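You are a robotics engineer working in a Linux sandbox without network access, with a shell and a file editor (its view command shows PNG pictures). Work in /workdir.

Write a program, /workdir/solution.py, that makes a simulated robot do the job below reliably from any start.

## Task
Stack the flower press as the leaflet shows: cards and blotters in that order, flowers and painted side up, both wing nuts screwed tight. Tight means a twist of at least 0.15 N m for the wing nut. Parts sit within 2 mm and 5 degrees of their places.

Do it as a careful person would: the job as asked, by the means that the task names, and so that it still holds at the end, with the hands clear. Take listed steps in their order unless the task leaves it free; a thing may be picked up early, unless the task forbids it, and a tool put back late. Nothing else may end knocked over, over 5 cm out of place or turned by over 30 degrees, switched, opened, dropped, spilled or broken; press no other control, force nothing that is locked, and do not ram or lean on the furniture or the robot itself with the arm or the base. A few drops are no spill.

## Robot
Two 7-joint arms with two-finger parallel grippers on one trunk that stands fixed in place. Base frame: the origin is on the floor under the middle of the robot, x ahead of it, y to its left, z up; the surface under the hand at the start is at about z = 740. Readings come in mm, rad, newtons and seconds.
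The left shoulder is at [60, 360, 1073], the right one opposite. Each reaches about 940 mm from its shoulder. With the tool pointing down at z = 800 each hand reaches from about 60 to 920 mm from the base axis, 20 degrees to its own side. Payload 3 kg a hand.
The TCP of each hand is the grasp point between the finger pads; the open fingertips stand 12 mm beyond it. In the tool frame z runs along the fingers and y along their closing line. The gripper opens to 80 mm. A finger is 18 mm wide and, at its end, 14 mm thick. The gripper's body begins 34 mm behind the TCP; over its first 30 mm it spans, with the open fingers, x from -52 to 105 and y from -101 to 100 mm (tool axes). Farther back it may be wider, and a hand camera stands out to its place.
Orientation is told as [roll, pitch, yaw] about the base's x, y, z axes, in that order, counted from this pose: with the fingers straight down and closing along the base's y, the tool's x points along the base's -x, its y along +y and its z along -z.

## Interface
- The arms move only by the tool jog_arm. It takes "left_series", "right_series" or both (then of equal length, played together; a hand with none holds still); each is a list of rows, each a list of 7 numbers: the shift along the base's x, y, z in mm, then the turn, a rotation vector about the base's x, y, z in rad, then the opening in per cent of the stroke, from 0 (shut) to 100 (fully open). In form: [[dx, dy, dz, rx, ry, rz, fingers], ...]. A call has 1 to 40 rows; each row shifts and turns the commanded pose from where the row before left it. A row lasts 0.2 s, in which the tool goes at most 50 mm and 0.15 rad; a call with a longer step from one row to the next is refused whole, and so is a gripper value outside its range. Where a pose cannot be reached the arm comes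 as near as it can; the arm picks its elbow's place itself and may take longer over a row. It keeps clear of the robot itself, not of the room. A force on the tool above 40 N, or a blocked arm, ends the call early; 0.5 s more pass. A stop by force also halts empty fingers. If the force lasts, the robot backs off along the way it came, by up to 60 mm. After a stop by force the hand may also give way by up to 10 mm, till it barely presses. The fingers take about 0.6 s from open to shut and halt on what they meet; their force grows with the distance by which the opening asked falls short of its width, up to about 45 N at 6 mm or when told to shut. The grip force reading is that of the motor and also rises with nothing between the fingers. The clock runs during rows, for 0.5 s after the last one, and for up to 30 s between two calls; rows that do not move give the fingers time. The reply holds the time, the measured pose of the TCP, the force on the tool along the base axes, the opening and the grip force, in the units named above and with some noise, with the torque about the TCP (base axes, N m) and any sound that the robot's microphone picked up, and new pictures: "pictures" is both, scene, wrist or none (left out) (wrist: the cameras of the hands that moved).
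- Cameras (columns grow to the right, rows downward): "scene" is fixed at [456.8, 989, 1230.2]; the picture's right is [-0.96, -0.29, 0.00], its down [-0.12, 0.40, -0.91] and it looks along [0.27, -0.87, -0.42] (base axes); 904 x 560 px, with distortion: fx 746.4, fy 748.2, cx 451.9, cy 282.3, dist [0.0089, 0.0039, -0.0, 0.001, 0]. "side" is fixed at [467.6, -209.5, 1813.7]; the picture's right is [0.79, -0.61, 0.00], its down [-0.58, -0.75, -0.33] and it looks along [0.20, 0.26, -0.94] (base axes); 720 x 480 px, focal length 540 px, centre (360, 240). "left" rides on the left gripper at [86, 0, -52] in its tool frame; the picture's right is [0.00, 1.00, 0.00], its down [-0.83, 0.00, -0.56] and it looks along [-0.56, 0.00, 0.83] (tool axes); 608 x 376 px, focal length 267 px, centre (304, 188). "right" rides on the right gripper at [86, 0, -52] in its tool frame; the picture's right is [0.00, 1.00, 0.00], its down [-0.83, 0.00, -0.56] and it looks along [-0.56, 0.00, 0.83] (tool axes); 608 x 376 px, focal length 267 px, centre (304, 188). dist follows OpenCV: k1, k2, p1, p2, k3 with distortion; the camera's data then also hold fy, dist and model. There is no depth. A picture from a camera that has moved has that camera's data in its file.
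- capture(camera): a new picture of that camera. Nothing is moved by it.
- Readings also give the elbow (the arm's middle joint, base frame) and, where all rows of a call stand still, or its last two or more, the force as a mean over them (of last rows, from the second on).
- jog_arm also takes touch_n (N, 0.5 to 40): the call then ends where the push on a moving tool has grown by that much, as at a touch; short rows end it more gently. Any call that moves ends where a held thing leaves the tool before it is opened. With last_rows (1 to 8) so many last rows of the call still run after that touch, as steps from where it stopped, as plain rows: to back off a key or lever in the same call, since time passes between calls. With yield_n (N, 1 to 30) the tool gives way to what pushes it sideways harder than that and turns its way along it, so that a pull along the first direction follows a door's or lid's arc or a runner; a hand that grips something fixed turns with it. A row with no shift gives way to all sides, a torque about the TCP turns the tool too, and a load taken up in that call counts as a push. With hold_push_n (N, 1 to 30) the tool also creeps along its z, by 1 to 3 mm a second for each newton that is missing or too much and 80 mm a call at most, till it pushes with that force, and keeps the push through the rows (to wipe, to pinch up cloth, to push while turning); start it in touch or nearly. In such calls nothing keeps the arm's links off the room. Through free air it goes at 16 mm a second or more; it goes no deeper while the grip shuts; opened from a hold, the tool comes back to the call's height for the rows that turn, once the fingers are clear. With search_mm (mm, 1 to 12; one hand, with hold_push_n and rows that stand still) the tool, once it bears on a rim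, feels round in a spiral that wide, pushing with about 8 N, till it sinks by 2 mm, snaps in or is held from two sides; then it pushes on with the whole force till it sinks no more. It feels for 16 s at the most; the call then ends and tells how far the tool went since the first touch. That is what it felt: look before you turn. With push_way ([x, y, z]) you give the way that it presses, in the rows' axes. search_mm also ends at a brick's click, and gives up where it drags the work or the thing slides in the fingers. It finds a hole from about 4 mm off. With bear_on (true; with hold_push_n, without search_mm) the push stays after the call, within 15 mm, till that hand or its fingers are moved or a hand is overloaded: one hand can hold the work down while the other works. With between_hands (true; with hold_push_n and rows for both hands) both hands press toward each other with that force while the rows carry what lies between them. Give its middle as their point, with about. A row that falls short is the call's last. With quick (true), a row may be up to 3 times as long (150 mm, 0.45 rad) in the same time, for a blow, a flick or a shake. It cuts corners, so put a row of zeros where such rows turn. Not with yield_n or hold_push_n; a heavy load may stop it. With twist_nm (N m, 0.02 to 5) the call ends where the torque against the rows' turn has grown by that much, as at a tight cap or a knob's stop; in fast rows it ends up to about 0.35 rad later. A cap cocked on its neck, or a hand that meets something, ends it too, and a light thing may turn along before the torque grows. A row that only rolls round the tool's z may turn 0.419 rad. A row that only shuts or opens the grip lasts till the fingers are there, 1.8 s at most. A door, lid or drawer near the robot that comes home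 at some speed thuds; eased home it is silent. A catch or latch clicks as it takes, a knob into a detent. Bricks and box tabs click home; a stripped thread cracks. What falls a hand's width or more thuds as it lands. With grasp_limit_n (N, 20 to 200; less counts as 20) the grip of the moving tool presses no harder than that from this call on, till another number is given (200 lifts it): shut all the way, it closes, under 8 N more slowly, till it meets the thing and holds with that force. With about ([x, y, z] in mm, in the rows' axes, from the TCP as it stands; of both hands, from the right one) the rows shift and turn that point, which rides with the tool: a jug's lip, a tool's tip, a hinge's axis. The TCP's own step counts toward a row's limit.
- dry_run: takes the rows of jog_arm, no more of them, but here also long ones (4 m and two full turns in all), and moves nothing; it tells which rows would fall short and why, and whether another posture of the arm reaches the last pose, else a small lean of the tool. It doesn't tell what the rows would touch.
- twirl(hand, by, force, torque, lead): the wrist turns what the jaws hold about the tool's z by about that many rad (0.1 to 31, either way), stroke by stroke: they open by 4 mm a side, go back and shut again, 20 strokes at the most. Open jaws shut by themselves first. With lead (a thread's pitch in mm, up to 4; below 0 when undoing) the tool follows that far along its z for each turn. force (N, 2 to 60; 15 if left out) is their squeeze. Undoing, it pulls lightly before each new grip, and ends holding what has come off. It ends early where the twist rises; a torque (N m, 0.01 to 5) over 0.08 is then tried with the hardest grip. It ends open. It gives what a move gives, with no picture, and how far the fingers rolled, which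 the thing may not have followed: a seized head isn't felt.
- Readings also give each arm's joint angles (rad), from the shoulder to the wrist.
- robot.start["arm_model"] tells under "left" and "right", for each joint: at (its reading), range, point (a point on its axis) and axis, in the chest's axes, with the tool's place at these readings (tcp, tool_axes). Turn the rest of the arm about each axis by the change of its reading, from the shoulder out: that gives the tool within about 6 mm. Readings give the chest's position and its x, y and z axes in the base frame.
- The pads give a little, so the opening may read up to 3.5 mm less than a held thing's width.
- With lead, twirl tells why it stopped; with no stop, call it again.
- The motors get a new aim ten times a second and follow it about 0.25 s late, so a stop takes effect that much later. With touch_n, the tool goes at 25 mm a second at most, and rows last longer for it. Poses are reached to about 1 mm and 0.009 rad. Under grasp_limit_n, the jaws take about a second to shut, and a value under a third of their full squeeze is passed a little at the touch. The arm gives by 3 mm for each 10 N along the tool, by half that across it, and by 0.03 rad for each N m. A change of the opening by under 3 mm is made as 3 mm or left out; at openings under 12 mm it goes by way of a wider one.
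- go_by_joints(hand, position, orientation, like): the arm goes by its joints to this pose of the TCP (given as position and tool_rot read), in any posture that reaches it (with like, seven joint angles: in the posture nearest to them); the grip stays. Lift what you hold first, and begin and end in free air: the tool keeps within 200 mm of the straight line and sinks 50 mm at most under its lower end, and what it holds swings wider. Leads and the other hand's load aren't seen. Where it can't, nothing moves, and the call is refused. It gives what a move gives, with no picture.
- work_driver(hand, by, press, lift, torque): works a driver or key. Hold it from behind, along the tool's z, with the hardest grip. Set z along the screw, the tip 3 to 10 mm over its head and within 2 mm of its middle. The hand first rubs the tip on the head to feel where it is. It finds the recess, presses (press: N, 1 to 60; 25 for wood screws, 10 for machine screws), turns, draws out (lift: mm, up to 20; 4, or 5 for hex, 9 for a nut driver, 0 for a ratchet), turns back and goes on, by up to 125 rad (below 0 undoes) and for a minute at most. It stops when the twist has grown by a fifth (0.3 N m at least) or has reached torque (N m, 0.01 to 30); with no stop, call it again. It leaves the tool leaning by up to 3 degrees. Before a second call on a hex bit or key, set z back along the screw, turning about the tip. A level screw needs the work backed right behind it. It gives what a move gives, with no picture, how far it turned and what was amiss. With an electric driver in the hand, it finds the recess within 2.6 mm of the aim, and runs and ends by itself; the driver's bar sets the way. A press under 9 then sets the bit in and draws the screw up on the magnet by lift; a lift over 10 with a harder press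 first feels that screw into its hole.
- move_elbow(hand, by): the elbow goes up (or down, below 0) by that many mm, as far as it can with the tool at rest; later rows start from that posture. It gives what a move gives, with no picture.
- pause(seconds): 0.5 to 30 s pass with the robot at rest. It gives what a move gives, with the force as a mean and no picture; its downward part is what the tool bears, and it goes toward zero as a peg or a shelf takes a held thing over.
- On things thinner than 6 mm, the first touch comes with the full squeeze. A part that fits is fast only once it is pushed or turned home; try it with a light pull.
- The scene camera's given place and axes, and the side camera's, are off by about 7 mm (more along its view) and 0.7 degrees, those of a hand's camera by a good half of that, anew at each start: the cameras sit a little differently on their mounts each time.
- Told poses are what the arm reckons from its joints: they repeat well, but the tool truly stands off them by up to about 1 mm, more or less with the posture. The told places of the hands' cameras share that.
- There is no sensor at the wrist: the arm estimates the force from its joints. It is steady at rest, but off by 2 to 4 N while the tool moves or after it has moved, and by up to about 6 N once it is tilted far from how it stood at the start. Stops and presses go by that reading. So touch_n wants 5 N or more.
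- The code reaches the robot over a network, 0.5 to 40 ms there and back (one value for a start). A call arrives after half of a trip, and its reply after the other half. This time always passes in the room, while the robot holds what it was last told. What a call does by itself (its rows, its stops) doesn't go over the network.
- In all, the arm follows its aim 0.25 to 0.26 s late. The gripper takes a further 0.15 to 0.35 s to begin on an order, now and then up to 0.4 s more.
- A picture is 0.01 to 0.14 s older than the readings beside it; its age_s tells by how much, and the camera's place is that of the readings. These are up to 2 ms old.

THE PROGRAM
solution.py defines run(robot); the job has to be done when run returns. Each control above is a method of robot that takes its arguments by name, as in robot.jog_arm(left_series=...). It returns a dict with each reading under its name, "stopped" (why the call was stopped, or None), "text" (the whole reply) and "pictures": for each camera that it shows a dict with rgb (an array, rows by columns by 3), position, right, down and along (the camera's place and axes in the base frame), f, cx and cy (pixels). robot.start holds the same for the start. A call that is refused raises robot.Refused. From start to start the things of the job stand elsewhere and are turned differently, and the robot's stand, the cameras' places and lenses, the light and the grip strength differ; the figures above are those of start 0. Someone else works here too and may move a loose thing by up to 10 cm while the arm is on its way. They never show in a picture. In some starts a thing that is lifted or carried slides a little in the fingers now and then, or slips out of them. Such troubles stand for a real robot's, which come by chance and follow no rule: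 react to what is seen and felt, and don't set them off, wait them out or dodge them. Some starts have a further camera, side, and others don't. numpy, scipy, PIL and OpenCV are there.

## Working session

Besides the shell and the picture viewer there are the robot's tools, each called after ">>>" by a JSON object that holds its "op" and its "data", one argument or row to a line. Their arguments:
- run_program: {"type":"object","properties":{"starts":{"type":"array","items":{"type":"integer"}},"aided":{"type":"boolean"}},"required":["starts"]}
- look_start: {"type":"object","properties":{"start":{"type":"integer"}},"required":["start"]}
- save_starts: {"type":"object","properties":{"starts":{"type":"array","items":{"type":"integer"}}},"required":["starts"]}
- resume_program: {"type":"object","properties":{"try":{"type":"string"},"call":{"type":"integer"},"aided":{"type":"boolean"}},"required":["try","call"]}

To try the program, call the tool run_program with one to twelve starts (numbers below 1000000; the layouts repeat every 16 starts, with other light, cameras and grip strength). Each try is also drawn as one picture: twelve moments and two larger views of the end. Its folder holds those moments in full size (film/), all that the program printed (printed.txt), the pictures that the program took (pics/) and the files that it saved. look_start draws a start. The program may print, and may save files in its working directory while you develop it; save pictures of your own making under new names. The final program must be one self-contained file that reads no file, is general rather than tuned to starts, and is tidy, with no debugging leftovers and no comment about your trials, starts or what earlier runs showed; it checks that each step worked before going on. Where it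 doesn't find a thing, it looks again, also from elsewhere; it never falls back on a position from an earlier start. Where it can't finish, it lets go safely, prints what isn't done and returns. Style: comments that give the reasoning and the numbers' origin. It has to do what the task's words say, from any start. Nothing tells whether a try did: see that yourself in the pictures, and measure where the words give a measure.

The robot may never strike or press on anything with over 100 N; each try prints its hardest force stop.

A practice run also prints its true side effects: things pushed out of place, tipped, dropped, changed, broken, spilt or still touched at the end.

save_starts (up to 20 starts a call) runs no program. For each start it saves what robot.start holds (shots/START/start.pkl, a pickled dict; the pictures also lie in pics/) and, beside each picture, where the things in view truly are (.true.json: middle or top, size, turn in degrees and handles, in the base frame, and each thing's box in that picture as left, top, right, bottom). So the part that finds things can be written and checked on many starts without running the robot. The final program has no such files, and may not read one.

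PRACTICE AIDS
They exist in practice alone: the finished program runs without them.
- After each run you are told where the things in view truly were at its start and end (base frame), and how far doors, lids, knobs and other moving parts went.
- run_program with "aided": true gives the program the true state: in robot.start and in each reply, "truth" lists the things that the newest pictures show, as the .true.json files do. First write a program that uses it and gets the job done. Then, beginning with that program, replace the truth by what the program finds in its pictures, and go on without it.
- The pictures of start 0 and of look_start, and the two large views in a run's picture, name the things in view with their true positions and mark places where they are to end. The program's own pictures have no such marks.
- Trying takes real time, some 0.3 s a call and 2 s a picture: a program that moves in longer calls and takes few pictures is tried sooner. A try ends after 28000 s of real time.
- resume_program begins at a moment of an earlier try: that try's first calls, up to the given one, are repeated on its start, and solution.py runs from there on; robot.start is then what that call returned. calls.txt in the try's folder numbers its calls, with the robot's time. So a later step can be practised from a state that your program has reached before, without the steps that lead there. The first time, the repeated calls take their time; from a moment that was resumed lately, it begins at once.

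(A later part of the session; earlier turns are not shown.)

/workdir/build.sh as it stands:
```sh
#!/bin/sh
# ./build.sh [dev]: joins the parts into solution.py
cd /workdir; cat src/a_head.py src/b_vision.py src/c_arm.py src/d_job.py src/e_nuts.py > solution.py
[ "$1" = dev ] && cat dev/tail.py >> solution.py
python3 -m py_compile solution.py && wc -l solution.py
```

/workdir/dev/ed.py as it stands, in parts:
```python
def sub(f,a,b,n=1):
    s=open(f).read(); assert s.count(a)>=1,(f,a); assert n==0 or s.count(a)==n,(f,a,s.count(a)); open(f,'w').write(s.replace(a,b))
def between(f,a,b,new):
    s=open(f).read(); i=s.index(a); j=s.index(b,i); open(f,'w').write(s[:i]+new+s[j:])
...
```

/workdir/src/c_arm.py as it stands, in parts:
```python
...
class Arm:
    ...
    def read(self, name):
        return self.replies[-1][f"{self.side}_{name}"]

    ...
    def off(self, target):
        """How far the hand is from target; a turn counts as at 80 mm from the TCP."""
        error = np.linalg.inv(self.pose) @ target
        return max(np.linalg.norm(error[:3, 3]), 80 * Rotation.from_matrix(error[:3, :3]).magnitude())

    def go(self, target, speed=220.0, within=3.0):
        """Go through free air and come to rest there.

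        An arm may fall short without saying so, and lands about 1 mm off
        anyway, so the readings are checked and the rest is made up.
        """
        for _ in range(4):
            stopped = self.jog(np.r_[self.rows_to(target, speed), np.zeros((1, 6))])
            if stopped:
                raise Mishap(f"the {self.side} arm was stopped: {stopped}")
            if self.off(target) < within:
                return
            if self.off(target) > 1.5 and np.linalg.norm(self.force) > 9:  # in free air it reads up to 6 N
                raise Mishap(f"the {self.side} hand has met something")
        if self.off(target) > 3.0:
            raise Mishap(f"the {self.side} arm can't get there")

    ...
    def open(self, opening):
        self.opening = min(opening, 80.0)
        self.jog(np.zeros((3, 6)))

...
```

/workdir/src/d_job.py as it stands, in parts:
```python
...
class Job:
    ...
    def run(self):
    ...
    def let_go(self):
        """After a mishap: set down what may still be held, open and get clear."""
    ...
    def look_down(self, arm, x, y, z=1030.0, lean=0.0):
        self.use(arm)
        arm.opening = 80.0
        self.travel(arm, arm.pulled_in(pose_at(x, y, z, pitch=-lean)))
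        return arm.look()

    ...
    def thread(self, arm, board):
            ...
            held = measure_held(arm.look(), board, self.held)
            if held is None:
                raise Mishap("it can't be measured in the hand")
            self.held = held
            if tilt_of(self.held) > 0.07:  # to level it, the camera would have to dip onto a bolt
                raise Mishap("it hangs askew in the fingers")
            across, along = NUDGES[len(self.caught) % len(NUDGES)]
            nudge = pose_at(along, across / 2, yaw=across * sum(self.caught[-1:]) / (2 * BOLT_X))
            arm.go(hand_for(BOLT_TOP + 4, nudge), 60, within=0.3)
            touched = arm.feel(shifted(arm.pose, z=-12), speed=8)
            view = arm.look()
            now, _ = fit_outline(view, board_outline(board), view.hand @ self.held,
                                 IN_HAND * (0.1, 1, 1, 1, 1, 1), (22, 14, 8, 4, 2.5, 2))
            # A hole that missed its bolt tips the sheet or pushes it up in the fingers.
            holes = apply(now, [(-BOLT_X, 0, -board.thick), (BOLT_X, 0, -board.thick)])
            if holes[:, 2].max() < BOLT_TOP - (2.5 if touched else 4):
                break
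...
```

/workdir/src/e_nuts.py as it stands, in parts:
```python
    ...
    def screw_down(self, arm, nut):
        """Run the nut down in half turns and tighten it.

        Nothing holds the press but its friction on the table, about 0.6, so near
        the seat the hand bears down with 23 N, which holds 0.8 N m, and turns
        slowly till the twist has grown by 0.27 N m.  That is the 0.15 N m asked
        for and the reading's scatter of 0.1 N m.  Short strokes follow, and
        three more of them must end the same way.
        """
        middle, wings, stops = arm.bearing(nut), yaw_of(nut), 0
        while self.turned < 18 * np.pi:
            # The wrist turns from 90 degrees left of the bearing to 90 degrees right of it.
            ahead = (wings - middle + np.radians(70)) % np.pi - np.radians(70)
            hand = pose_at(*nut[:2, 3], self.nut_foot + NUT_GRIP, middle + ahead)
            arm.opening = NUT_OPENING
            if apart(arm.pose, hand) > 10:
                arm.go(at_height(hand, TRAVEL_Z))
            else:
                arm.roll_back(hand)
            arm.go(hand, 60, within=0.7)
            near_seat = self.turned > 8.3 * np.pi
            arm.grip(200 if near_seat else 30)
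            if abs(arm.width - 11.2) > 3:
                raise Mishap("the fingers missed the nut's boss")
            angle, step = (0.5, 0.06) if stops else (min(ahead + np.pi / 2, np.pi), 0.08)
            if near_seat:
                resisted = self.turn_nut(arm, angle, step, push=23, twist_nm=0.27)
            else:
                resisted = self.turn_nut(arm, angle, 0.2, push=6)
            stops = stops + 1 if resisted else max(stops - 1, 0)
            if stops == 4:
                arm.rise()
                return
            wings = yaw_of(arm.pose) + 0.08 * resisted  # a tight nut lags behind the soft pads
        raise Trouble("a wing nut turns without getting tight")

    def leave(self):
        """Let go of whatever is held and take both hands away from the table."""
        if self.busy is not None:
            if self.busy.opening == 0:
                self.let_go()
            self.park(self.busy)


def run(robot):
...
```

```bash
cd /workdir && cat src/b_vision.py
```

```text
# ------------------------------------------------------------------- pictures

def sample(image, uv, outside=None):
    """The image's values at the places uv, an array of rows x columns x 2."""
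    border = cv2.BORDER_REPLICATE if outside is None else cv2.BORDER_CONSTANT
    return cv2.remap(image, uv.astype(np.float32), None, cv2.INTER_LINEAR,
                     borderMode=border, borderValue=outside or 0)


def fill(mask, uv, value):
    """Paint the convex hull of the points uv, to a sixteenth of a pixel."""
    hull = cv2.convexHull(np.round(np.clip(uv, -2000, 4000) * 16).astype(np.int32))
    cv2.fillConvexPoly(mask, hull, value, shift=4)


class View:
    """A hand camera's picture, with the hand's pose when it was taken."""

    def __init__(self, arm, picture):
        self.arm, self.hand, self.opening = arm, arm.pose, arm.width
        self.focal = picture["f"]
        self.centre = np.array([picture["cx"], picture["cy"]]) - 0.5  # in pixel indices
        self.rgb = cv2.GaussianBlur(picture["rgb"].astype(np.float32), (0, 0), 0.7)

    @property
    def eye(self):
        return self.hand @ self.arm.mount

    def project(self, points, eye=None):
        seen = into(self.eye if eye is None else eye, points)
        return seen[..., :2] / np.maximum(seen[..., 2:], 1.0) * self.focal + self.centre

    def unproject(self, uv, z):
        """The point at height z that is seen at uv."""
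        ray = self.eye[:3, :3] @ np.r_[(np.asarray(uv) - self.centre) / self.focal, 1.0]
        return self.eye[:3, 3] + ray * (z - self.eye[2, 3]) / min(ray[2], -1e-3)

    @cached_property
    def clear(self):
        """1 where the picture shows the room, 0 on the fingers and at its rim."""
        mask = np.zeros(self.rgb.shape[:2], np.uint8)
        mask[2:-2, 2:-2] = 1
        half = self.opening / 2
        finger = np.r_[box((-12, 12), (half - 1, half + 18), (-14, 14)),
                       box((-14, 14), (half + 8, half + 32), (30,))]
        for side in (1, -1):
            fill(mask, self.project(apply(self.hand, finger * (1, side, 1))), 0)
        return mask.astype(np.float32)

    @cached_property
    def tone(self):
        """Each pixel's log(R/G), log(G/B) and log(G), less the table's."""
        red, green, blue = np.moveaxis(np.log(self.rgb + 4), 2, 0)
        tone = np.dstack([red - green, green - blue, green])
        pixels = tone[::4, ::4][self.clear[::4, ::4] > 0]
        pixels = pixels[pixels[:, 2] > np.percentile(pixels[:, 2], 25)]
        # The table is the commonest hue near a warm white: a mean shift finds it.
        white = np.array([0.04, 0.12])
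        for spread in (0.10, 0.07, 0.05, 0.04, 0.04, 0.04):
            weight = np.exp(-0.5 * ((pixels[:, :2] - white) ** 2).sum(1) / spread ** 2) + 1e-12
            white = weight @ pixels[:, :2] / weight.sum()
        bright = np.percentile(pixels[weight > 0.3 * weight.max(), 2], 75)
        return tone - np.float32([*white, bright])

    def likeness(self, colour):
        """From 0 to 1, how well each pixel has that colour."""
        low, high = np.float32(COLOURS[colour]).T
        inside = np.minimum(self.tone - low, high - self.tone) / np.float32([0.05, 0.06, 0.15])
        return np.clip(inside.min(2) + 0.5, 0, 1)

    def edges(self, points, tangents, reach):
        """Look up to reach pixels to either side of an outline for its edge.

        Gives where the edge is seen, the outline's normal there, and whether
        an edge was seen at all.  Of two edges the nearer one is favoured.
        """
        uv = self.project(points)
        along = self.project(points + 0.1 * tangents) - uv
        along /= np.linalg.norm(along, axis=1, keepdims=True) + 1e-9
        normal = along[:, ::-1] * (1, -1)
        steps = np.arange(-reach - 1, reach + 1.01, 0.5)
        lines = uv[:, None] + normal[:, None] * steps[:, None]
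        profile = sum(sample(self.rgb, lines + k * along[:, None]) for k in (-1, 0, 1)) / 3
        slope = np.linalg.norm(profile[:, 2:] - profile[:, :-2], axis=2)
        steps = steps[1:-1]
        best = (slope * np.exp(-0.5 * (steps / reach) ** 2)).argmax(1).clip(1, len(steps) - 2)
        before, peak, after = (slope[np.arange(len(uv)), best + k] for k in (-1, 0, 1))
        vertex = (before - after) / np.minimum(before - 2 * peak + after, -1e-3)
        found = uv + normal * (steps[best] + 0.25 * vertex.clip(-2, 2))[:, None]
        return found, normal, peak > 4  # the grain alone gives slopes of 1 to 3

    def shows(self, points):
        return sample(self.clear, self.project(points)[None], outside=0.0)[0] > 0.99


class Plan:
    """A rectangle of a level plane, seen from above as rows (x) and columns (y)."""

    def __init__(self, x, y, half_x, half_y, cell):
        self.cell, self.corner = cell, np.array([x - half_x, y - half_y])
        steps = [np.arange(0, 2 * half + cell, cell) for half in (half_x, half_y)]
        self.xy = np.stack(np.meshgrid(*steps, indexing="ij"), 2) + self.corner

    def of(self, view, image, z, unseen):
        """What the image shows at height z; the value unseen where it shows nothing."""
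        uv = view.project(np.dstack([self.xy, np.full(self.xy.shape[:2], z)]))
        seen = sample(view.clear, uv, outside=0.0)
        return sample(image, uv) * seen + np.float32(unseen) * (1 - seen)

    def index(self, points):
        """Column and row of points of the base frame."""
        return ((points[..., :2] - self.corner) / self.cell)[..., ::-1]

    def match(self, image, pattern, size, yaws, least):
        """Places (score, x, y, yaw), best first, where the image is like the pattern.

        pattern(u, v) gives where the colour should be and where it shouldn't;
        the score is the colour's share in the first less that in the second.
        """
        steps = np.arange(-(size // self.cell), size // self.cell + 1) * self.cell
        x, y = np.meshgrid(steps, steps, indexing="ij")
        best, turn = np.full(image.shape, -1.0, np.float32), np.zeros(image.shape)
        for yaw in yaws:
            on, off = pattern(x * np.cos(yaw) + y * np.sin(yaw), y * np.cos(yaw) - x * np.sin(yaw))
            score = cv2.filter2D(image, -1, np.float32(on / on.sum() - off / off.sum()))
            turn[score > best] = yaw
            best = np.maximum(best, score)
        peaks = (best >= cv2.dilate(best, np.ones((21, 21)))) & (best > least)
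        return sorted(((best[i, j], *self.xy[i, j], turn[i, j]) for i, j in np.argwhere(peaks)),
                      reverse=True)


def whole_table():
    """All that the hands can reach, and the leaflet behind it."""
    return Plan(700, 160, 360, 600, 3.0)


def around(pose):
    return Plan(*pose[:2, 3], 160, 160, 2.0)


# ------------------------------------------------------- finding things by colour

def spot_boards(view, board, z, plan, yaws=np.radians(np.arange(0, 180, 3))):
    """(score, pose), best first, of rectangles of the board's size and colour.

    Only a band on either side of the rim counts, so the flowers don't.
    """
    def rim(u, v):
        out = np.maximum(abs(u) - board.length / 2, abs(v) - board.width / 2)
        return (-9 < out) & (out < -1), (2 < out) & (out < 8)

    image = plan.of(view, view.likeness(board.colour), z, unseen=0.4)
    return [(score, pose_at(x, y, z, yaw))
            for score, x, y, yaw in plan.match(image, rim, 116, yaws, least=0.4)]


def spot_leaflet(view, top_boards):
    """The middle of the leaflet's lower edge, x pointing into it; None if it isn't seen."""
    def drawings(u, v):
        out = np.min([np.hypot((u - back) / 18, (v - left) / 34) for back, left in DRAWINGS], axis=0)
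        return np.exp(-out ** 2), (abs(u - 35) < 55) & (abs(v) < 205) & (out > 1.8)

    green = view.likeness("green")
    for pose in top_boards:  # as green as its drawings
        fill(green, view.project(apply(pose, box((-120, 120), (-48, 48), (0,)))), 0)
    plan, z = Plan(930, 160, 270, 600, 3.0), TABLE + DRAWINGS_HEIGHT
    # From afar the drawings' red flowers blur into their green, but stay as dark.
    dark = np.float32(np.interp(view.tone[..., 2], (-0.6, -0.25), (1, 0)))
    image = plan.of(view, dark, z, unseen=0.0) * cv2.dilate(plan.of(view, green, z, unseen=0.0), np.ones((17, 17)))
    for _, x, y, yaw in plan.match(image, drawings, 225, np.radians(np.arange(-26, 27)), least=0.5):
        return pose_at(x, y, TABLE, yaw)
    return None


def spot_nuts(view, z=TABLE):
    """(score, pose), best first, of brass spots as big as a nut at height z.

    Wood in the shade comes up to a yellowness of 1.1 or so; the nuts have 1.25
    to 2.2.  In a lamp's glare they are as pale as wood; such a spot must be
    wholly in view, lest it be the end of a rail.
    """
    found, inner = [], cv2.erode(view.clear, np.ones((5, 5))) > 0
    for colour in ("brass", "glare"):
        count, labels, stats, middles = cv2.connectedComponentsWithStats(
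            np.uint8(view.likeness(colour) * view.clear > 0.5))
        for k in range(1, count):
            point = view.unproject(middles[k], z + 9)
            scale = into(view.eye, point)[2] / view.focal  # mm per pixel
            area, span = stats[k, cv2.CC_STAT_AREA] * scale ** 2, stats[k, 2:4].max() * scale
            if 90 < area < 800 and span < 60:  # a nut's outline holds 250 to 450 mm2
                yellow = view.tone[labels == k, 1]
                if yellow.mean() > 1.15 or (colour == "glare" and yellow.max() > 0.7 and inner[labels == k].all()):
                    found.append((yellow.mean(), pose_at(*point[:2], z)))
    return sorted(found, key=lambda spot: -spot[0])


# ------------------------------------------------- measuring things by outline

# How far a guess may be off, in a part's x, y, z, yaw, pitch and roll.
LYING = np.array([4, 4, 1.0, 0.04, 0.004, 0.004])    # level, at a known height
ANYHOW = np.array([6, 6, 8.0, 0.06, 0.08, 0.04])     # after a fall
IN_HAND = np.array([4, 0.6, 3.0, 0.01, 0.06, 0.01])  # the jaws leave only x, z and pitch free


def board_outline(board):
    """The edges of a board's top face, as rows of (point, tangent) for an eye in its axes.

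    A side face that shows beside an edge would bias it, so such edges are
    left out, unless the face looks narrower than slack.
    """
    half_x, half_y = board.length / 2, board.width / 2
    z = -0.7 if board.thick > 5 else 0.0  # the wooden boards' edges are eased

    def outline(eye, slack=0.0):
        rows, slant = [], eye[2] / board.thick
        for side in (1, -1):
            if eye[1] * side < half_y + 4 + slack * slant:
                rows += [(x, side * half_y, z, 1, 0, 0) for x in np.linspace(-90, 90, 30)]
            if eye[0] * side < half_x + 4 + slack * slant:
                rows += [(side * half_x, y, z, 0, 1, 0) for y in np.linspace(-22, 22, 12)]
            for x, y, _ in () if board is BASE else circle(1.0, 0.0):
                hole = np.array([side * BOLT_X, 0.0])
                if (hole - eye[:2]) @ (x, y) < (0.15 + slack) * slant:
                    rows.append((hole[0] + HOLE_R * x, HOLE_R * y, 0, -y, x, 0))
        return np.array(rows, float)
    return outline


def bolt_outline(shaft):
    """A bolt's outline from its tip down by shaft mm, with the flat inside its chamfer."""
    def outline(eye):
        away = np.arctan2(-eye[1], -eye[0])
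        rows = []
        if np.hypot(*eye[:2]) < eye[2]:  # seen from the side, the flat is too thin to tell
            rows += [(1.95 * x, 1.95 * y, 0, -y, x, 0) for x, y, _ in circle(1.0, 0.0)]
        radius = BOLT_R - 0.15  # the thread's valleys make it look that much thinner
        for angle in away + np.linspace(-1.4, 1.4, 13):
            x, y = np.cos(angle), np.sin(angle)
            rows.append((radius * x, radius * y, -1, -y, x, 0))
        for angle in (away - np.pi / 2, away + np.pi / 2):
            rows += [(radius * np.cos(angle), radius * np.sin(angle), -z, 0, 0, 1)
                     for z in np.linspace(2, shaft, 8)]
        return np.array(rows, float)
    return outline


def trace(view, outline, pose, reach):
    """The outline's points in view, where their edges are seen, and how many are in view."""
    # A rough search takes all the edges that it can get, lest it mistake one rim of a hole for the other.
    rows = outline(into(pose, view.eye[:3, 3]), slack=max(reach - 4, 0) / 3)
    rows = rows[view.shows(apply(pose, rows[:, :3]))]
    if len(rows) < 8:
        return np.empty((0, 3)), np.empty((0, 2)), np.empty((0, 2)), 1
    found, normal, seen = view.edges(apply(pose, rows[:, :3]), rows[:, 3:] @ pose[:3, :3].T, reach)
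    return rows[seen, :3], found[seen], normal[seen], len(rows)


def misfit(view, traced, pose, eye=None):
    """How many pixels each traced edge lies off the outline at this pose."""
    points, found, normal, _ = traced
    return ((view.project(apply(pose, points), eye) - found) * normal).sum(1)


def quality_of(view, outline, pose):
    """The share of the outline that has an edge within a pixel or so.

    It is over 0.8 for a true pose and mostly under 0.5 for a false one.
    """
    traced = trace(view, outline, pose, 1.5)
    return (abs(misfit(view, traced, pose)) < 1.1).sum() / traced[3]


def fit_outline(view, outline, guess, spread, reaches=(10, 6, 4, 2.5, 2)):
    """The pose near guess that puts the outline on the picture's edges, and its quality.

    spread tells how far the guess may be off in its x, y, z, yaw, pitch and roll.
    """
    step = np.zeros(6)
    for reach in reaches:
        traced = trace(view, outline, guess @ pose_at(*step * spread), reach)
        step = least_squares(
            lambda s: np.r_[misfit(view, traced, guess @ pose_at(*s * spread)), 0.5 * s],
            step, loss="soft_l1", f_scale=max(0.4, reach / 6), max_nfev=20).x
    pose = guess @ pose_at(*step * spread)
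    return pose, quality_of(view, outline, pose)


def scan(view, parts, guess, reach_x, reach_y, reach_yaw=0.0, weigh=np.sqrt):
    """Try all level poses within reach of guess; gives the one with the sharpest outline.

    parts are (outline, its place on the thing).  Unlike a fit, this isn't
    led astray by a stronger edge close beside the true one.
    """
    rows = np.concatenate([outline(into(guess, view.eye[:3, 3]) - place) + np.r_[place, 0, 0, 0]
                           for outline, place in parts])
    moves = box(*(np.linspace(-reach, reach, 2 * round(reach / step) + 1)
                  for reach, step in ((reach_x, 0.15), (reach_y, 0.15), (reach_yaw, 0.002))))
    # The turns are small enough to be taken as shifts.
    points = rows[:, :3] + moves[:, None] * (1, 1, 0) + moves[:, None, 2:] * np.cross((0, 0, 1), rows[:, :3])
    uv = view.project(apply(guess, points))
    along = view.project(apply(guess, points + 0.1 * rows[:, 3:])) - uv
    normal = along[..., ::-1] * (1, -1) / (np.linalg.norm(along, axis=2, keepdims=True) + 1e-9)
    slope = np.linalg.norm(sample(view.rgb, uv + normal) - sample(view.rgb, uv - normal), axis=2)
    x, y, yaw = moves[(weigh(slope) * view.shows(apply(guess, rows[:, :3]))).sum(1).argmax()]
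    return guess @ pose_at(x, y, yaw=yaw)


def scan_bolt(view, guess, shaft, reach_x, reach_y):
    """A bolt's tip.  Strong edges count little more than plain ones, or the hole's black gap would win."""
    return scan(view, [(bolt_outline(shaft), np.zeros(3))], guess, reach_x, reach_y,
                weigh=lambda slope: slope / (slope + 9))[:3, 3]


def redness(view, pose):
    """How red a wooden rectangle is for its yellowness: 0.08 for the base, 0.15 for a card."""
    points = apply(pose, box(np.linspace(-65, 65, 14), np.linspace(-18, 18, 7), (0,)))
    red, yellow, _ = np.median(sample(view.tone, view.project(points)[None])[0], axis=0)
    return red - yellow / 4


def has_colour(view, board, pose):
    """Whether the board's border, which is free of flowers, has its colour at this pose."""
    border = apply(pose, box(np.linspace(-90, 90, 19), (4 - board.width / 2, board.width / 2 - 4), (0,)))
    border = border[view.shows(border)]
    if board.colour == "wood" and (redness(view, pose) > 0.115) != (board is CARD):
        return False
    return len(border) > 10 and sample(view.likeness(board.colour), view.project(border)[None]).mean() > 0.3


def starts_near(view, board, guess):
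    """Rough poses from which to measure a board that is within 45 mm of guess."""
    spots = spot_boards(view, board, guess[2, 3], around(guess),
                        yaw_of(guess) + np.radians(np.arange(-16, 17, 2)))
    return [pose for _, pose in spots if apart(pose, guess) < 45][:2] + [guess]


def measure_board(view, board, guess):
    """The pose of a board that lies within 45 mm of guess, or None."""
    def fits(z, spread, reaches):
        found = [fit_outline(view, board_outline(board), start, spread, reaches)
                 for start in starts_near(view, board, at_height(guess, z))]
        return [fit for fit in found if has_colour(view, board, fit[0])]

    found = fits(guess[2, 3], LYING, (8, 5, 3, 2, 2))
    if all(quality < 0.85 for _, quality in found):  # perhaps it lies higher, lower or aslant
        for z in TABLE + np.array([5, 20, 35, 50, 62]):
            found += [(pose, quality - 0.05) for pose, quality in fits(z, ANYHOW, (24, 16, 10, 6, 4, 2.5, 2))]
    pose, quality = max(found, key=lambda fit: fit[1], default=(None, 0.0))
    return pose if quality > 0.72 else None


def measure_held(view, board, held):
    """A board's pose in the hand, from its long edges and the hole under the camera; or None."""
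    outline, best, least = board_outline(board), None, 0.72
    for x, z in ((0, 0), (0, -4), (5, -2), (-5, -2), (10, -4), (-10, -4), (0, 4)):  # it may have slid
        # The stack's edges run close beside the board's, so at first it is kept between the jaws.
        pose, _ = fit_outline(view, outline, view.hand @ held @ pose_at(x, z=z), IN_HAND * (1, 0, 1, 0, 1, 0),
                              (22, 14, 8, 4))
        pose, quality = fit_outline(view, outline, pose, IN_HAND, (3, 2, 2))
        if quality > least:
            best, least = np.linalg.inv(view.hand) @ pose, quality
        if quality > 0.92:
            break
    return best


def measure_stack(view, board, guess):
    """The pose midway between the bolts, or None if the press isn't within 45 mm of guess.

    guess is the pose of the board that should lie on top; the camera is over
    the bolt at its -x end.
    """
    top, rise = board_outline(board), BOLT_TOP - guess[2, 3]
    shaft = min(rise - 2, 25)
    parts = [(top, np.zeros(3))]
    if rise > 40:  # the base's rim shows round the first card, and more plainly
        parts.append((board_outline(BASE), np.array([0, 0, TABLE + BASE.thick - guess[2, 3]])))
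    bolt = (bolt_outline(shaft), np.array([-BOLT_X, 0, rise]))
    poses = [scan(view, parts + [bolt], scan(view, parts, start, 0, 4, 0.03), 8, 0)
             for start in starts_near(view, board, guess)]
    pose = max(poses, key=lambda pose: quality_of(view, top, pose))
    pose = scan(view, parts, pose, 0, 0.6, 0.006)
    holes = [at_height(pose, BOLT_TOP) @ pose_at(end * BOLT_X) for end in (-1, 1)]
    near, far = scan_bolt(view, holes[0], shaft, 1.2, 1.2), holes[1][:3, 3]
    # A card on its rest looks just like one on the press, but for the bolt's grey tip.
    tip = sample(view.likeness(board.colour), view.project(near + circle(1.5, 0.0))[None]).mean()
    if quality_of(view, top, pose) < 0.6 or tip > 0.5 or not has_colour(view, board, pose):
        return None
    if board is not BASE:  # seen from the side, the far bolt tells about as much as its hole
        far = (far + scan_bolt(view, holes[1], shaft, 0.0, 1.2)) / 2
    return pose_at(*near[:2], guess[2, 3], np.arctan2(*(far - near)[1::-1])) @ pose_at(BOLT_X)


# A nut as convex pieces: flange, boss and wings.  On its side it rests on the
# flange and the wing tips, 109 degrees over; its pose then has the wings toward -x.
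STANDING = [np.r_[circle(8.8, 0.0), circle(8.8, 2.5)], np.r_[circle(5.9, 2.0), circle(5.9, 11.0)]]
STANDING += [np.array([(side * r, y, z) for r, z in WING for y in (-1.5, 1.5)]) for side in (1, -1)]
FALLEN = [apply(pose_at(8, 0, 9.1, pitch=np.radians(-109)) @ pose_at(yaw=np.pi / 2), piece)
          for piece in STANDING]
ALL_ROUND = np.radians(np.arange(0, 360, 15))


def fit_nut(view, shape, guess, yaws=(0.0,)):
    """The pose near guess, turned by about one of yaws, whose silhouette covers the brass best.

    Also gives the overlap of the two over their union, about 0.8 for a true fit.
    """
    middle = apply(guess, (0, 0, 9))
    half = int(34 * view.focal / max(into(view.eye, middle)[2], 60))
    corner = np.round(view.project(middle)) - half
    window = np.dstack(np.meshgrid(*[np.arange(2 * half)] * 2)) + corner
    seen = sample(view.clear, window, outside=0.0)
    # Brass is redder than all but wood, and mostly yellower than that.  Where it
    # shines it is paler, but unlike a shadow it is at least as bright as the table.
    red, yellow, bright = np.moveaxis(sample(view.tone, window), 2, 0)
    bright = bright - max(np.percentile(bright, 75), -0.1)
    pale = np.interp(red, (0.07, 0.12, 0.2, 0.3), (0, 1, 1, 0))
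    brass = np.max([np.interp(red, (0.08, 0.22, 0.8, 1.1), (0, 1, 1, 0)),
                    pale * np.interp(bright, (-0.3, -0.15), (0, 1)),
                    np.interp(bright, (0.08, 0.18), (0, 1))], axis=0)
    brass *= np.interp(yellow, (0.9, 1.4), (0.8, 1)) * seen

    def overlap(pose):
        mask = np.zeros((6 * half, 6 * half), np.uint8)  # drawn three times as fine
        for piece in shape:
            fill(mask, (view.project(apply(pose, piece)) - corner) * 3 + 1, 255)
        drawn = cv2.resize(mask, seen.shape, interpolation=cv2.INTER_AREA) / 255 * seen
        near = cv2.dilate(drawn, np.ones((half // 8 * 2 + 1,) * 2))  # within 4 mm
        return np.minimum(drawn, brass).sum() / (np.maximum(drawn, brass * near).sum() + 1e-6)

    # A drawn silhouette changes in jumps, so trial steps serve better than slopes.
    def polish(pose):
        best = overlap(pose)
        for size in (2.5, 1.2, 0.6, 0.3, 0.15):
            for _ in range(6):
                before = best
                for x, y, yaw in np.r_[np.eye(3), -np.eye(3)] * size:
                    trial = pose @ pose_at(x, y, yaw=yaw / 12)
                    score = overlap(trial)
                    if score > best:
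                        pose, best = trial, score
                if best == before:
                    break
        return pose, best

    starts = sorted((guess @ pose_at(yaw=yaw) for yaw in yaws), key=overlap)
    return max(map(polish, starts[-len(starts) // 4:]), key=lambda fit: fit[1])


def measure_nut(view, guess):
    """The pose and the shape of a loose nut near guess, and the overlap.

    Seen with its wings across, a standing nut looks nearly like a fallen one,
    which must therefore fit better by a margin.
    """
    standing, overlap = fit_nut(view, STANDING, guess, ALL_ROUND[:12])
    fallen, other = fit_nut(view, FALLEN, guess, ALL_ROUND)
    return (fallen, FALLEN, other) if other > overlap + 0.02 else (standing, STANDING, overlap)


def calibrate(arm, views, board, poses):
    """Correct the camera's mount so that all views show the board in one place.

    poses are the board's as fitted in each view alone.  The board is known to
    lie level on the rails, which fixes the camera's height.  Says whether the
    edges and the holes then fit in every view.
    """
    outline, told = board_outline(board), arm.mount
    guess = level(poses[0], RAILS + board.thick)
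    # The mount may be 4 mm and 0.01 rad off, more along its view; the board anywhere.
    spread = np.array([4, 4, 6, 0.01, 0.01, 0.01, 50, 50, 0.1, 0.5, 0.001, 0.001])
    step = np.zeros(12)

    def unpack(s):
        return told @ pose_at(*(s * spread)[:6]), guess @ pose_at(*(s * spread)[6:])

    def misfits(s):
        mount, pose = unpack(s)
        return np.concatenate([misfit(view, traced, pose, view.hand @ mount)
                               for view, traced in zip(views, traces)] + [0.3 * s])

    for reach in (3, 10, 6, 3, 2):
        traces = [trace(view, outline, pose, reach) for view, pose in zip(views, poses)]
        step = least_squares(misfits, step, loss="soft_l1", f_scale=max(0.4, reach / 8)).x
        arm.mount, pose = unpack(step)
        poses = [pose] * len(views)

    def holes(eye, slack):
        return np.array([row for row in outline(eye, slack) if abs(row[1]) < 5 and abs(row[0]) < 90])

    return all(quality_of(view, outline, pose) > 0.8 and quality_of(view, holes, pose) > 0.6 for view in views)
```

```bash
cd /workdir && cat dev/ed.py && cat dev/tail.py && cat dev/t_tight.py && ls runs 2>/dev/null | tail -3; ls | head -40
```

```text
def sub(f,a,b,n=1):
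    s=open(f).read(); assert s.count(a)>=1,(f,a); assert n==0 or s.count(a)==n,(f,a,s.count(a)); open(f,'w').write(s.replace(a,b))
def between(f,a,b,new):
    s=open(f).read(); i=s.index(a); j=s.index(b,i); open(f,'w').write(s[:i]+new+s[j:])
H,V,A,J,N,T=['/workdir/'+f for f in ('src/a_head.py','src/b_vision.py','src/c_arm.py','src/d_job.py','src/e_nuts.py','dev/tail.py')]


# ---- development harness (not part of the final program)
import pickle, traceback, time as _time
_run = run
import builtins
_T = []
def print(*a):
    line = ' '.join(map(str, a)); _T.append(line)
    if not line.startswith(('[', '  ')): builtins.print(line[:400] if 'Traceback' not in line and 'File' not in line else line)
def _ps(p): return None if p is None else '(%.1f,%.1f,%.1f y%.1f t%.1f)' % (*p[:3, 3], np.degrees(yaw_of(p)), np.degrees(tilt_of(p)))
class _Rec:
    def __init__(s, r): s.r = r; s.start = r.start; s.Refused = r.Refused; s.log = [('start', {}, s.strip(r.start))]; s.t = 0
    def strip(s, x):
        x = dict(x); x['pictures'] = {k: {**v, 'rgb': cv2.imencode('.png', v['rgb'])[1] if 0 else None} for k, v in (x.get('pictures') or {}).items()}; return x
    def __getattr__(s, n):
        def call(**kw):
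            x = getattr(s.r, n)(**kw); s.log.append((n, kw, s.strip(x))); s.t = x.get('time_s', s.t); return x
        return call
def _trace(owner, name, fmt):
    f = owner[name] if isinstance(owner, dict) else getattr(owner, name)
    def g(*a, **k):
        r = f(*a, **k); print('[%d t%.0f] %s %s' % (len(_R.log) - 1, _R.t, name, fmt(r, *a))); return r
    owner.__setitem__(name, g) if isinstance(owner, dict) else setattr(owner, name, g)
_G = globals()
_M = {}
_trace(_G, 'calibrate', lambda r, arm, *a: '%s %.2f %s' % (arm.side, r, _M.__setitem__(arm.side, arm.mount) or arm.mount[:3, 3].round(1)))
_trace(_G, 'measure_board', lambda r, v, b, g: '%s %s' % (b.name, _ps(r)))
_trace(_G, 'measure_held', lambda r, v, b, h: '%s was %s' % (_ps(r), _ps(h)))
_trace(_G, 'measure_stack', lambda r, v, b, g: '%s %s %s' % (v.arm.side, b.name, _ps(r)))
_trace(_G, 'measure_nut', lambda r, *a: '%s %s q%.2f' % (_ps(r[0]), 'up' if r[1] is STANDING else 'FALLEN', r[2]))
_trace(Job, 'right_nut', lambda r, j, *a: _ps(j.nuts[-1]))
_trace(Job, 'survey', lambda r, j: 'press %s leaflet %s sheets %d nuts %s' % (j.press is not None and _ps(j.press), j.leaflet is not None and _ps(j.leaflet), len(j.sheets), [n[:2, 3].round().tolist() for n in j.nuts]))
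_trace(Job, 'choose_site', lambda r, *a: r is not None and _ps(r))
_trace(Job, 'drag_clear', lambda r, *a: _ps(r))
_trace(Job, 'free_grips', lambda r, *a: [round(g[0, 3]) for g in r])
_trace(Job, 'nut_on_bolt', lambda r, j, *a: '%s turned %.1f' % (_ps(r), j.turned / np.pi))
_trace(Job, 'turn_nut', lambda r, j, arm, *a: '%s turned %.2f %s %s' % (r, j.turned / np.pi, arm.pose[:3, 3].round(1), arm.force))
_trace(Job, 'draw_in', lambda r, *a: _ps(r))
_trace(Job, 'fetch_nut', lambda r, j, *a: _ps(j.nuts[-1]))
Job.inspect.__defaults__ = (measure_board,)
_S = []; _retry = Job.retry
def _snap(j, what, step, *a):
    import copy
    _S.append(dict(call=len(_R.log) - 1, what=what, busy=j.busy and j.busy.side, arms=[(x.mount, x.opening) for x in j.arms],
                   state=copy.deepcopy({k: v for k, v in vars(j).items() if k not in ('left', 'right', 'arms', 'busy', 'sheets', 'sheet', 'stack')}),
                   sheets=[(b.name, p) for b, p in j.sheets], stack=len(j.stack)))
    print('[%d t%.0f] STEP %s' % (len(_R.log) - 1, _R.t, what))
    return _retry(j, what, step, *a)
Job.retry = _snap
def _restore(robot, S):
    start = dict(robot.start)
    for side in ('left', 'right'):
        r = robot.capture(camera=side); start.setdefault('pictures', {})[side] = r['pictures'][side]
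    robot.start = start
    j = Job(robot); vars(j).update(S['state']); j.busy = max(j.arms, key=lambda a: a.pose[0, 3] - abs(a.pose[1, 3]))
    for x, (m, o) in zip(j.arms, S['arms']): x.mount, x.opening = m, o; _M[x.side] = m
    j.sheets = [[[b for b in ORDER if b.name == n][0], p] for n, p in S['sheets']]; j.stack = [BASE, *ORDER][:S['stack']]
    return j
def run(robot):
    global _R
    _R = _Rec(robot)
    try: _run(_R)
    except Exception: print(traceback.format_exc()[-1500:])
    print('END t=%.0f calls=%d' % (_R.t, len(_R.log)))
    open('trace.txt', 'w').write('\n'.join(_T) + '\n')
    pickle.dump(_R.log, open('log.pkl', 'wb')); pickle.dump(_M, open('mounts.pkl', 'wb')); pickle.dump(_S, open('snaps.pkl', 'wb'))
import pickle,glob,sys,numpy as np,re
for d in sorted(glob.glob('/workdir/runs/%s*/log.pkl'%sys.argv[1])):
    L=pickle.load(open(d,'rb')); tr=dict((int(m[1]),float(m[2])) for m in re.finditer(r'\[(\d+) t\d+\] turn_nut \w+ turned (\S+)',open(d.replace('log.pkl','trace.txt')).read()))
    s=d.split('/')[3][4:]+': '; last=0
    for i,(n,kw,r) in enumerate(L):
        if 'twist_nm' in kw:
            h=[k for k in kw if 'series' in k][0].split('_')[0]; tw=lambda k:L[k][2][h+'_wrist_torque'][2]
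            t=tr.get(i+1,tr.get(i+2))
            if t<last: s+='\n     '
            last=t
            if r['stopped'] or t>12.1: s+='%.2f%s(%.2f %.2f %.2f) '%(t,'S' if r['stopped'] else '-',tw(i-1),tw(i),tw(i+1))
    print(s)
041_start109
041_start110
041_start111
__pycache__
build.sh
dev
pics
runs
shots
solution.py
src
start0
summ.py
```

```bash
cd /workdir && python3 - <<'E'
exec(open('/workdir/dev/ed.py').read())
sub(A,'''        An arm may fall short without saying so, and lands about 1 mm off
        anyway, so the readings are checked and the rest is made up.
        """
        for _ in range(4):''','''        An arm may fall short without saying so, so the readings are checked
        and the rest is made up.  Even the shortest move lands 0.3 to 1 mm off,
        by chance; so each further try is allowed a little more.
        """
        for allowed in within + np.linspace(0, 0.5, 8):''')
sub(A,'''            if self.off(target) < within:
                return''','''            if self.off(target) < allowed:
                return''')
sub(A,'''        if self.off(target) > 3.0:
''','''        if self.off(target) > 3.5:
''')
sub(J,'within=0.3','within=0.4')
sub(N,'within=0.3','within=0.4',2)
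between(N,'''        Nothing holds the press but its friction''','''        middle, wings, stops =''','''        Nothing holds the press but its friction on the table, about 0.6, so near
        the seat the hand bears down with 23 N, which holds 0.8 N m, and turns
        slowly till the twist has grown by 0.35 N m.  That is the 0.15 N m asked
        for and twice the reading's scatter.  Short strokes follow, and three
        more of them must end the same way; or seven more, if the nut has not
        yet had the six turns that bring it to the board.
        """
''')
sub(N,'twist_nm=0.27','twist_nm=0.35')
sub(N,'''            if stops == 4:
''','''            if stops >= (4 if self.turned > 12.2 * np.pi else 8):
''')
between(N,'''    def leave(self):''','''def run(robot):''','''    def leave(self):
        """Let go of whatever is held and draw the hand back, high over the table's near edge."""
        if self.busy is not None:
            self.let_go()
            self.look_down(self.busy, 480, 0 if self.press is None else self.press[1, 3])


''')
E
./build.sh dev
```

```text
1793 solution.py
```

>>> {"op": "run_program", "data": {
  "starts": [112,113,114,115,116,117,118,119]
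}}

```text
start 112: the program ran to its end; ended at 837 s after 498 calls; force stops 1, the hardest at 40 N; side effects: none; picture: runs/042_start112/film.png
truly, at the start (base frame, mm): press base middle [632.0, 134.0, 768.0], turned -67.0 degrees; press card middle [595.0, 379.0, 756.0], turned -79.0 degrees; pansy blotter middle [713.0, -140.0, 755.0], turned -84.0 degrees; press card middle [679.0, 398.0, 756.0], turned -78.0 degrees; fern blotter middle [541.0, -152.0, 755.0], turned -85.0 degrees; press card middle [763.0, 417.0, 756.0], turned -77.0 degrees; daisy blotter middle [627.0, -146.0, 755.0], turned -87.0 degrees; press card middle [847.0, 435.0, 756.0], turned -76.0 degrees; top board middle [799.0, -133.0, 759.0], turned -86.0 degrees; wing nut middle [737.0, 40.0, 750.0], turned 9.0 degrees; wing nut middle [788.0, 106.0, 750.0], turned -30.0 degrees; drying rest middle [670.0, -143.0, 747.0], turned -86.0 degrees; drying rest middle [721.0, 407.0, 747.0], turned -77.0 degrees
truly, at the end (base frame, mm): press base middle [632.0, 134.0, 768.0], turned -63.0 degrees; press card middle [631.0, 134.0, 754.0], turned -63.0 degrees; pansy blotter middle [632.0, 134.0, 757.0], turned -63.0 degrees; press card middle [632.0, 133.0, 761.0], turned -63.0 degrees; fern blotter middle [632.0, 134.0, 764.0], turned -63.0 degrees; press card middle [631.0, 134.0, 768.0], turned -63.0 degrees; daisy blotter middle [631.0, 134.0, 771.0], turned -63.0 degrees; press card middle [631.0, 133.0, 775.0], turned -63.0 degrees; top board middle [631.0, 134.0, 782.0], turned -63.0 degrees; wing nut middle [595.0, 207.0, 797.0], turned -139.0 degrees; wing nut middle [669.0, 61.0, 797.0], turned 24.0 degrees; drying rest middle [670.0, -143.0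, 747.0], turned -86.0 degrees
The press is stacked and both wing nuts are tight.
END t=837 calls=499

start 113: the program ran to its end; ended at 824 s after 495 calls; force stops 0; side effects: none; picture: runs/042_start113/film.png
truly, at the start (base frame, mm): press base middle [572.0, 36.0, 768.0], turned 58.0 degrees; press card middle [511.0, 277.0, 756.0], turned -97.0 degrees; pansy blotter middle [659.0, -284.0, 755.0], turned -91.0 degrees; press card middle [597.0, 269.0, 756.0], turned -96.0 degrees; fern blotter middle [487.0, -276.0, 755.0], turned -92.0 degrees; press card middle [682.0, 260.0, 756.0], turned -95.0 degrees; daisy blotter middle [573.0, -280.0, 755.0], turned -94.0 degrees; press card middle [768.0, 252.0, 756.0], turned -94.0 degrees; top board middle [745.0, -288.0, 759.0], turned -93.0 degrees; wing nut middle [659.0, -126.0, 750.0], turned 10.0 degrees; wing nut middle [734.0, -1.0, 750.0], turned -102.0 degrees; drying rest middle [616.0, -282.0, 747.0], turned -93.0 degrees
truly, at the end (base frame, mm): press base middle [571.0, 39.0, 768.0], turned 58.0 degrees; press card middle [570.0, 39.0, 754.0], turned -122.0 degrees; pansy blotter middle [571.0, 39.0, 757.0], turned -122.0 degrees; press card middle [570.0, 40.0, 761.0], turned -122.0 degrees; fern blotter middle [571.0, 39.0, 764.0], turned -122.0 degrees; press card middle [571.0, 39.0, 768.0], turned -122.0 degrees; daisy blotter middle [571.0, 39.0, 771.0], turned -122.0 degrees; press card middle [570.0, 39.0, 775.0], turned -122.0 degrees; top board middle [571.0, 40.0, 782.0], turned -122.0 degrees; wing nut middle [528.0, -31.0, 797.0], turned 83.0 degrees; wing nut middle [614.0, 109.0, 797.0], turned -94.0 degrees; drying rest middle [640.0,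 265.0, 747.0], turned -96.0 degrees
The press is stacked and both wing nuts are tight.
END t=824 calls=496

start 114: the program ran to its end; ended at 866 s after 516 calls; force stops 0; side effects: none; picture: runs/042_start114/film.png
truly, at the start (base frame, mm): press base middle [707.0, 98.0, 768.0], turned 11.0 degrees; press card middle [516.0, 374.0, 756.0], turned -85.0 degrees; pansy blotter middle [689.0, -137.0, 755.0], turned -100.0 degrees; press card middle [602.0, 384.0, 756.0], turned -84.0 degrees; fern blotter middle [520.0, -103.0, 755.0], turned -101.0 degrees; press card middle [687.0, 394.0, 756.0], turned -83.0 degrees; daisy blotter middle [605.0, -120.0, 755.0], turned -103.0 degrees; press card middle [773.0, 404.0, 756.0], turned -82.0 degrees; top board middle [773.0, -154.0, 759.0], turned -102.0 degrees; wing nut middle [662.0, 237.0, 750.0], turned 176.0 degrees; wing nut middle [539.0, 154.0, 750.0], turned 93.0 degrees; drying rest middle [647.0, -129.0, 747.0], turned -102.0 degrees; drying rest middle [645.0, 389.0, 747.0], turned -83.0 degrees
truly, at the end (base frame, mm): press base middle [677.0, 89.0, 768.0], turned 7.0 degrees; press card middle [677.0, 89.0, 754.0], turned 7.0 degrees; pansy blotter middle [677.0, 89.0, 757.0], turned -173.0 degrees; press card middle [677.0, 89.0, 761.0], turned 7.0 degrees; fern blotter middle [677.0, 89.0, 764.0], turned -174.0 degrees; press card middle [677.0, 90.0, 768.0], turned 7.0 degrees; daisy blotter middle [677.0, 89.0, 771.0], turned -173.0 degrees; press card middle [677.0, 89.0, 775.0], turned 7.0 degrees; top board middle [677.0, 89.0, 782.0], turned -173.0 degrees; wing nut middle [758.0, 99.0, 797.0], turned -155.0 degrees; wing nut middle [596.0, 79.0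, 797.0], turned -160.0 degrees; drying rest middle [647.0, -129.0, 747.0], turned -102.0 degrees; drying rest middle [645.0, 389.0, 747.0], turned -83.0 degrees
The press is stacked and both wing nuts are tight.
END t=866 calls=517

start 115: the program ran to its end; ended at 910 s after 547 calls; force stops 0; side effects: none; picture: runs/042_start115/film.png
truly, at the start (base frame, mm): press base middle [686.0, 160.0, 768.0], turned 11.0 degrees; press card middle [548.0, 383.0, 756.0], turned -80.0 degrees; pansy blotter middle [725.0, -198.0, 755.0], turned -83.0 degrees; press card middle [632.0, 399.0, 756.0], turned -79.0 degrees; fern blotter middle [554.0, -214.0, 755.0], turned -84.0 degrees; press card middle [717.0, 416.0, 756.0], turned -78.0 degrees; daisy blotter middle [639.0, -206.0, 755.0], turned -86.0 degrees; press card middle [801.0, 433.0, 756.0], turned -77.0 degrees; top board middle [811.0, -190.0, 759.0], turned -85.0 degrees; wing nut middle [692.0, 39.0, 750.0], turned 98.0 degrees; wing nut middle [530.0, 159.0, 750.0], turned -83.0 degrees; drying rest middle [682.0, -202.0, 747.0], turned -85.0 degrees; drying rest middle [675.0, 408.0, 747.0], turned -79.0 degrees
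truly, at the end (base frame, mm): press base middle [646.0, 125.0, 768.0], turned 9.0 degrees; press card middle [645.0, 126.0, 754.0], turned 9.0 degrees; pansy blotter middle [646.0, 126.0, 757.0], turned -171.0 degrees; press card middle [645.0, 125.0, 761.0], turned 9.0 degrees; fern blotter middle [645.0, 126.0, 764.0], turned -171.0 degrees; press card middle [646.0, 125.0, 768.0], turned 9.0 degrees; daisy blotter middle [646.0, 125.0, 771.0], turned -171.0 degrees; press card middle [646.0, 126.0, 775.0], turned 9.0 degrees; top board middle [646.0, 126.0, 782.0], turned -172.0 degrees; wing nut middle [727.0, 137.0, 797.0], turned -152.0 degrees; wing nut middle [565.0, 113.0, 797.0], turned 17.0 degrees; drying rest middle [682.0, -202.0, 747.0], turned -85.0 degrees; drying rest middle [675.0, 408.0, 747.0], turned -79.0 degrees
The press is stacked and both wing nuts are tight.
END t=910 calls=548

start 116: the program ran to its end; ended at 1000 s after 606 calls; force stops 0; side effects: none; picture: runs/042_start116/film.png
truly, at the start (base frame, mm): press base middle [703.0, 132.0, 768.0], turned -69.0 degrees; press card middle [633.0, 431.0, 756.0], turned -102.0 degrees; pansy blotter middle [812.0, -190.0, 755.0], turned -99.0 degrees; press card middle [717.0, 414.0, 756.0], turned -101.0 degrees; fern blotter middle [643.0, -158.0, 755.0], turned -100.0 degrees; press card middle [802.0, 398.0, 756.0], turned -100.0 degrees; daisy blotter middle [727.0, -174.0, 755.0], turned -102.0 degrees; press card middle [886.0, 382.0, 756.0], turned -99.0 degrees; top board middle [896.0, -206.0, 759.0], turned -101.0 degrees; wing nut middle [573.0, 117.0, 750.0], turned -22.0 degrees; wing nut middle [662.0, -10.0, 750.0], turned 54.0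 degrees; drying rest middle [770.0, -182.0, 747.0], turned -101.0 degrees; drying rest middle [760.0, 406.0, 747.0], turned -101.0 degrees
truly, at the end (base frame, mm): press base middle [645.0, 122.0, 768.0], turned -69.0 degrees; press card middle [644.0, 122.0, 754.0], turned -69.0 degrees; pansy blotter middle [645.0, 122.0, 757.0], turned -69.0 degrees; press card middle [644.0, 122.0, 761.0], turned -69.0 degrees; fern blotter middle [644.0, 122.0, 764.0], turned -69.0 degrees; press card middle [644.0, 122.0, 768.0], turned -69.0 degrees; daisy blotter middle [644.0, 122.0, 771.0], turned -69.0 degrees; press card middle [644.0, 122.0, 775.0], turned -69.0 degrees; top board middle [645.0, 123.0, 782.0], turned -69.0 degrees; wing nut middle [615.0, 198.0, 797.0], turned -141.0 degrees; wing nut middle [674.0, 45.0, 797.0], turned 73.0 degrees; drying rest middle [760.0, 406.0, 747.0], turned -101.0 degrees
Trying again to screw a wing nut on: it slipped out of the fingers.
Trying again to screw a wing nut on: the fingers missed the nut.
The press is stacked and both wing nuts are tight.
END t=1000 calls=607

start 117: the program ran to its end; ended at 932 s after 544 calls; force stops 0; side effects: none; picture: runs/042_start117/film.png
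truly, at the start (base frame, mm): press base middle [628.0, 141.0, 768.0], turned 84.0 degrees; press card middle [538.0, 493.0, 756.0], turned -94.0 degrees; pansy blotter middle [783.0, -109.0, 755.0], turned -98.0 degrees; press card middle [624.0, 490.0, 756.0], turned -93.0 degrees; fern blotter middle [613.0, -80.0, 755.0], turned -99.0 degrees; press card middle [710.0, 487.0, 756.0], turned -92.0 degrees; daisy blotter middle [698.0, -94.0, 755.0], turned -101.0 degrees; press card middle [796.0, 483.0, 756.0], turned -91.0 degrees; top board middle [868.0, -123.0, 759.0], turned -100.0 degrees; wing nut middle [840.0, 57.0, 750.0], turned -98.0 degrees; wing nut middle [718.0, 176.0, 750.0], turned 120.0 degrees; drying rest middle [740.0, -101.0, 747.0], turned -100.0 degrees; drying rest middle [667.0, 488.0, 747.0], turned -92.0 degrees; leaflet middle [1011.0, 230.0, 873.0], turned -94.0 degrees
truly, at the end (base frame, mm): press base middle [632.0, 140.0, 768.0], turned 89.0 degrees; press card middle [631.0, 140.0, 754.0], turned -91.0 degrees; pansy blotter middle [631.0, 140.0, 757.0], turned -91.0 degrees; press card middle [632.0, 140.0, 761.0], turned -91.0 degrees; fern blotter middle [632.0, 140.0, 764.0], turned -91.0 degrees; press card middle [632.0, 140.0, 768.0], turned -91.0 degrees; daisy blotter middle [632.0, 139.0, 771.0], turned -92.0 degrees; press card middle [631.0, 140.0, 775.0], turned -91.0 degrees; top board middle [631.0, 140.0, 782.0], turned -91.0 degrees; wing nut middle [630.0, 58.0, 797.0], turned 14.0 degrees; wing nut middle [634.0, 222.0, 797.0], turned -135.0 degrees
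The press is stacked and both wing nuts are tight.
END t=932 calls=545

start 118: the program ran to its end; ended at 858 s after 493 calls; force stops 0; side effects: none; picture: runs/042_start118/film.png
truly, at the start (base frame, mm): press base middle [556.0, 189.0, 768.0], turned -78.0 degrees; press card middle [530.0, 418.0, 756.0], turned -81.0 degrees; pansy blotter middle [766.0, -108.0, 755.0], turned -90.0 degrees; press card middle [615.0, 433.0, 756.0], turned -80.0 degrees; fern blotter middle [594.0, -103.0, 755.0], turned -91.0 degrees; press card middle [699.0, 449.0, 756.0], turned -79.0 degrees; daisy blotter middle [680.0, -106.0, 755.0], turned -93.0 degrees; press card middle [784.0, 465.0, 756.0], turned -78.0 degrees; top board middle [852.0, -111.0, 759.0], turned -92.0 degrees; wing nut middle [702.0, 295.0, 750.0], turned -141.0 degrees; wing nut middle [693.0, 159.0, 750.0], turned -120.0 degrees; drying rest middle [657.0, 441.0, 747.0], turned -79.0 degrees; drying rest middle [723.0, -107.0, 747.0], turned -92.0 degrees
truly, at the end (base frame, mm): press base middle [559.0, 189.0, 768.0], turned -74.0 degrees; press card middle [560.0, 189.0, 754.0], turned -74.0 degrees; pansy blotter middle [560.0, 189.0, 757.0], turned -74.0 degrees; press card middle [560.0, 189.0, 761.0], turned -74.0 degrees; fern blotter middle [560.0, 189.0, 764.0], turned -74.0 degrees; press card middle [560.0, 189.0, 768.0], turned -74.0 degrees; daisy blotter middle [560.0, 189.0, 771.0], turned -74.0 degrees; press card middle [559.0, 189.0, 775.0], turned -74.0 degrees; top board middle [559.0, 189.0, 782.0], turned -74.0 degrees; wing nut middle [537.0, 268.0, 797.0], turned -130.0 degrees; wing nut middle [582.0, 110.0, 797.0], turned 22.0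 degrees; drying rest middle [657.0, 441.0, 747.0], turned -79.0 degrees
The press is stacked and both wing nuts are tight.
END t=858 calls=494

start 119: the program ran to its end; ended at 934 s after 563 calls; force stops 1, the hardest at 40 N; side effects: none; picture: runs/042_start119/film.png
truly, at the start (base frame, mm): press base middle [608.0, 223.0, 768.0], turned 6.0 degrees; press card middle [504.0, 424.0, 756.0], turned -90.0 degrees; pansy blotter middle [680.0, -115.0, 755.0], turned -84.0 degrees; press card middle [590.0, 426.0, 756.0], turned -89.0 degrees; fern blotter middle [509.0, -129.0, 755.0], turned -84.0 degrees; press card middle [676.0, 428.0, 756.0], turned -88.0 degrees; daisy blotter middle [594.0, -122.0, 755.0], turned -86.0 degrees; press card middle [762.0, 430.0, 756.0], turned -87.0 degrees; top board middle [766.0, -108.0, 759.0], turned -85.0 degrees; wing nut middle [728.0, 72.0, 750.0], turned -61.0 degrees; wing nut middle [764.0, 182.0, 750.0], turned 42.0 degrees; drying rest middle [637.0, -118.0, 747.0], turned -85.0 degrees; drying rest middle [633.0, 427.0, 747.0], turned -89.0 degrees; leaflet middle [959.0, 254.0, 873.0], turned -98.0 degrees
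truly, at the end (base frame, mm): press base middle [578.0, 193.0, 768.0], turned 6.0 degrees; press card middle [578.0, 193.0, 754.0], turned 6.0 degrees; pansy blotter middle [578.0, 193.0, 757.0], turned -175.0 degrees; press card middle [577.0, 194.0, 761.0], turned 5.0 degrees; fern blotter middle [578.0, 194.0, 764.0], turned -175.0 degrees; press card middle [578.0, 194.0, 768.0], turned 5.0 degrees; daisy blotter middle [577.0, 194.0, 771.0], turned -174.0 degrees; press card middle [577.0, 194.0, 775.0], turned 6.0 degrees; top board middle [577.0, 193.0, 782.0], turned -174.0 degrees; wing nut middle [496.0, 186.0, 797.0], turned 18.0 degrees; wing nut middle [659.0, 201.0, 797.0], turned -142.0 degrees; drying rest middle [633.0, 427.0, 747.0], turned -89.0 degrees
Trying again to lay the card: it hangs askew in the fingers.
Trying again to lay the top board: it slipped out of the fingers.
The press is stacked and both wing nuts are tight.
END t=934 calls=564
```

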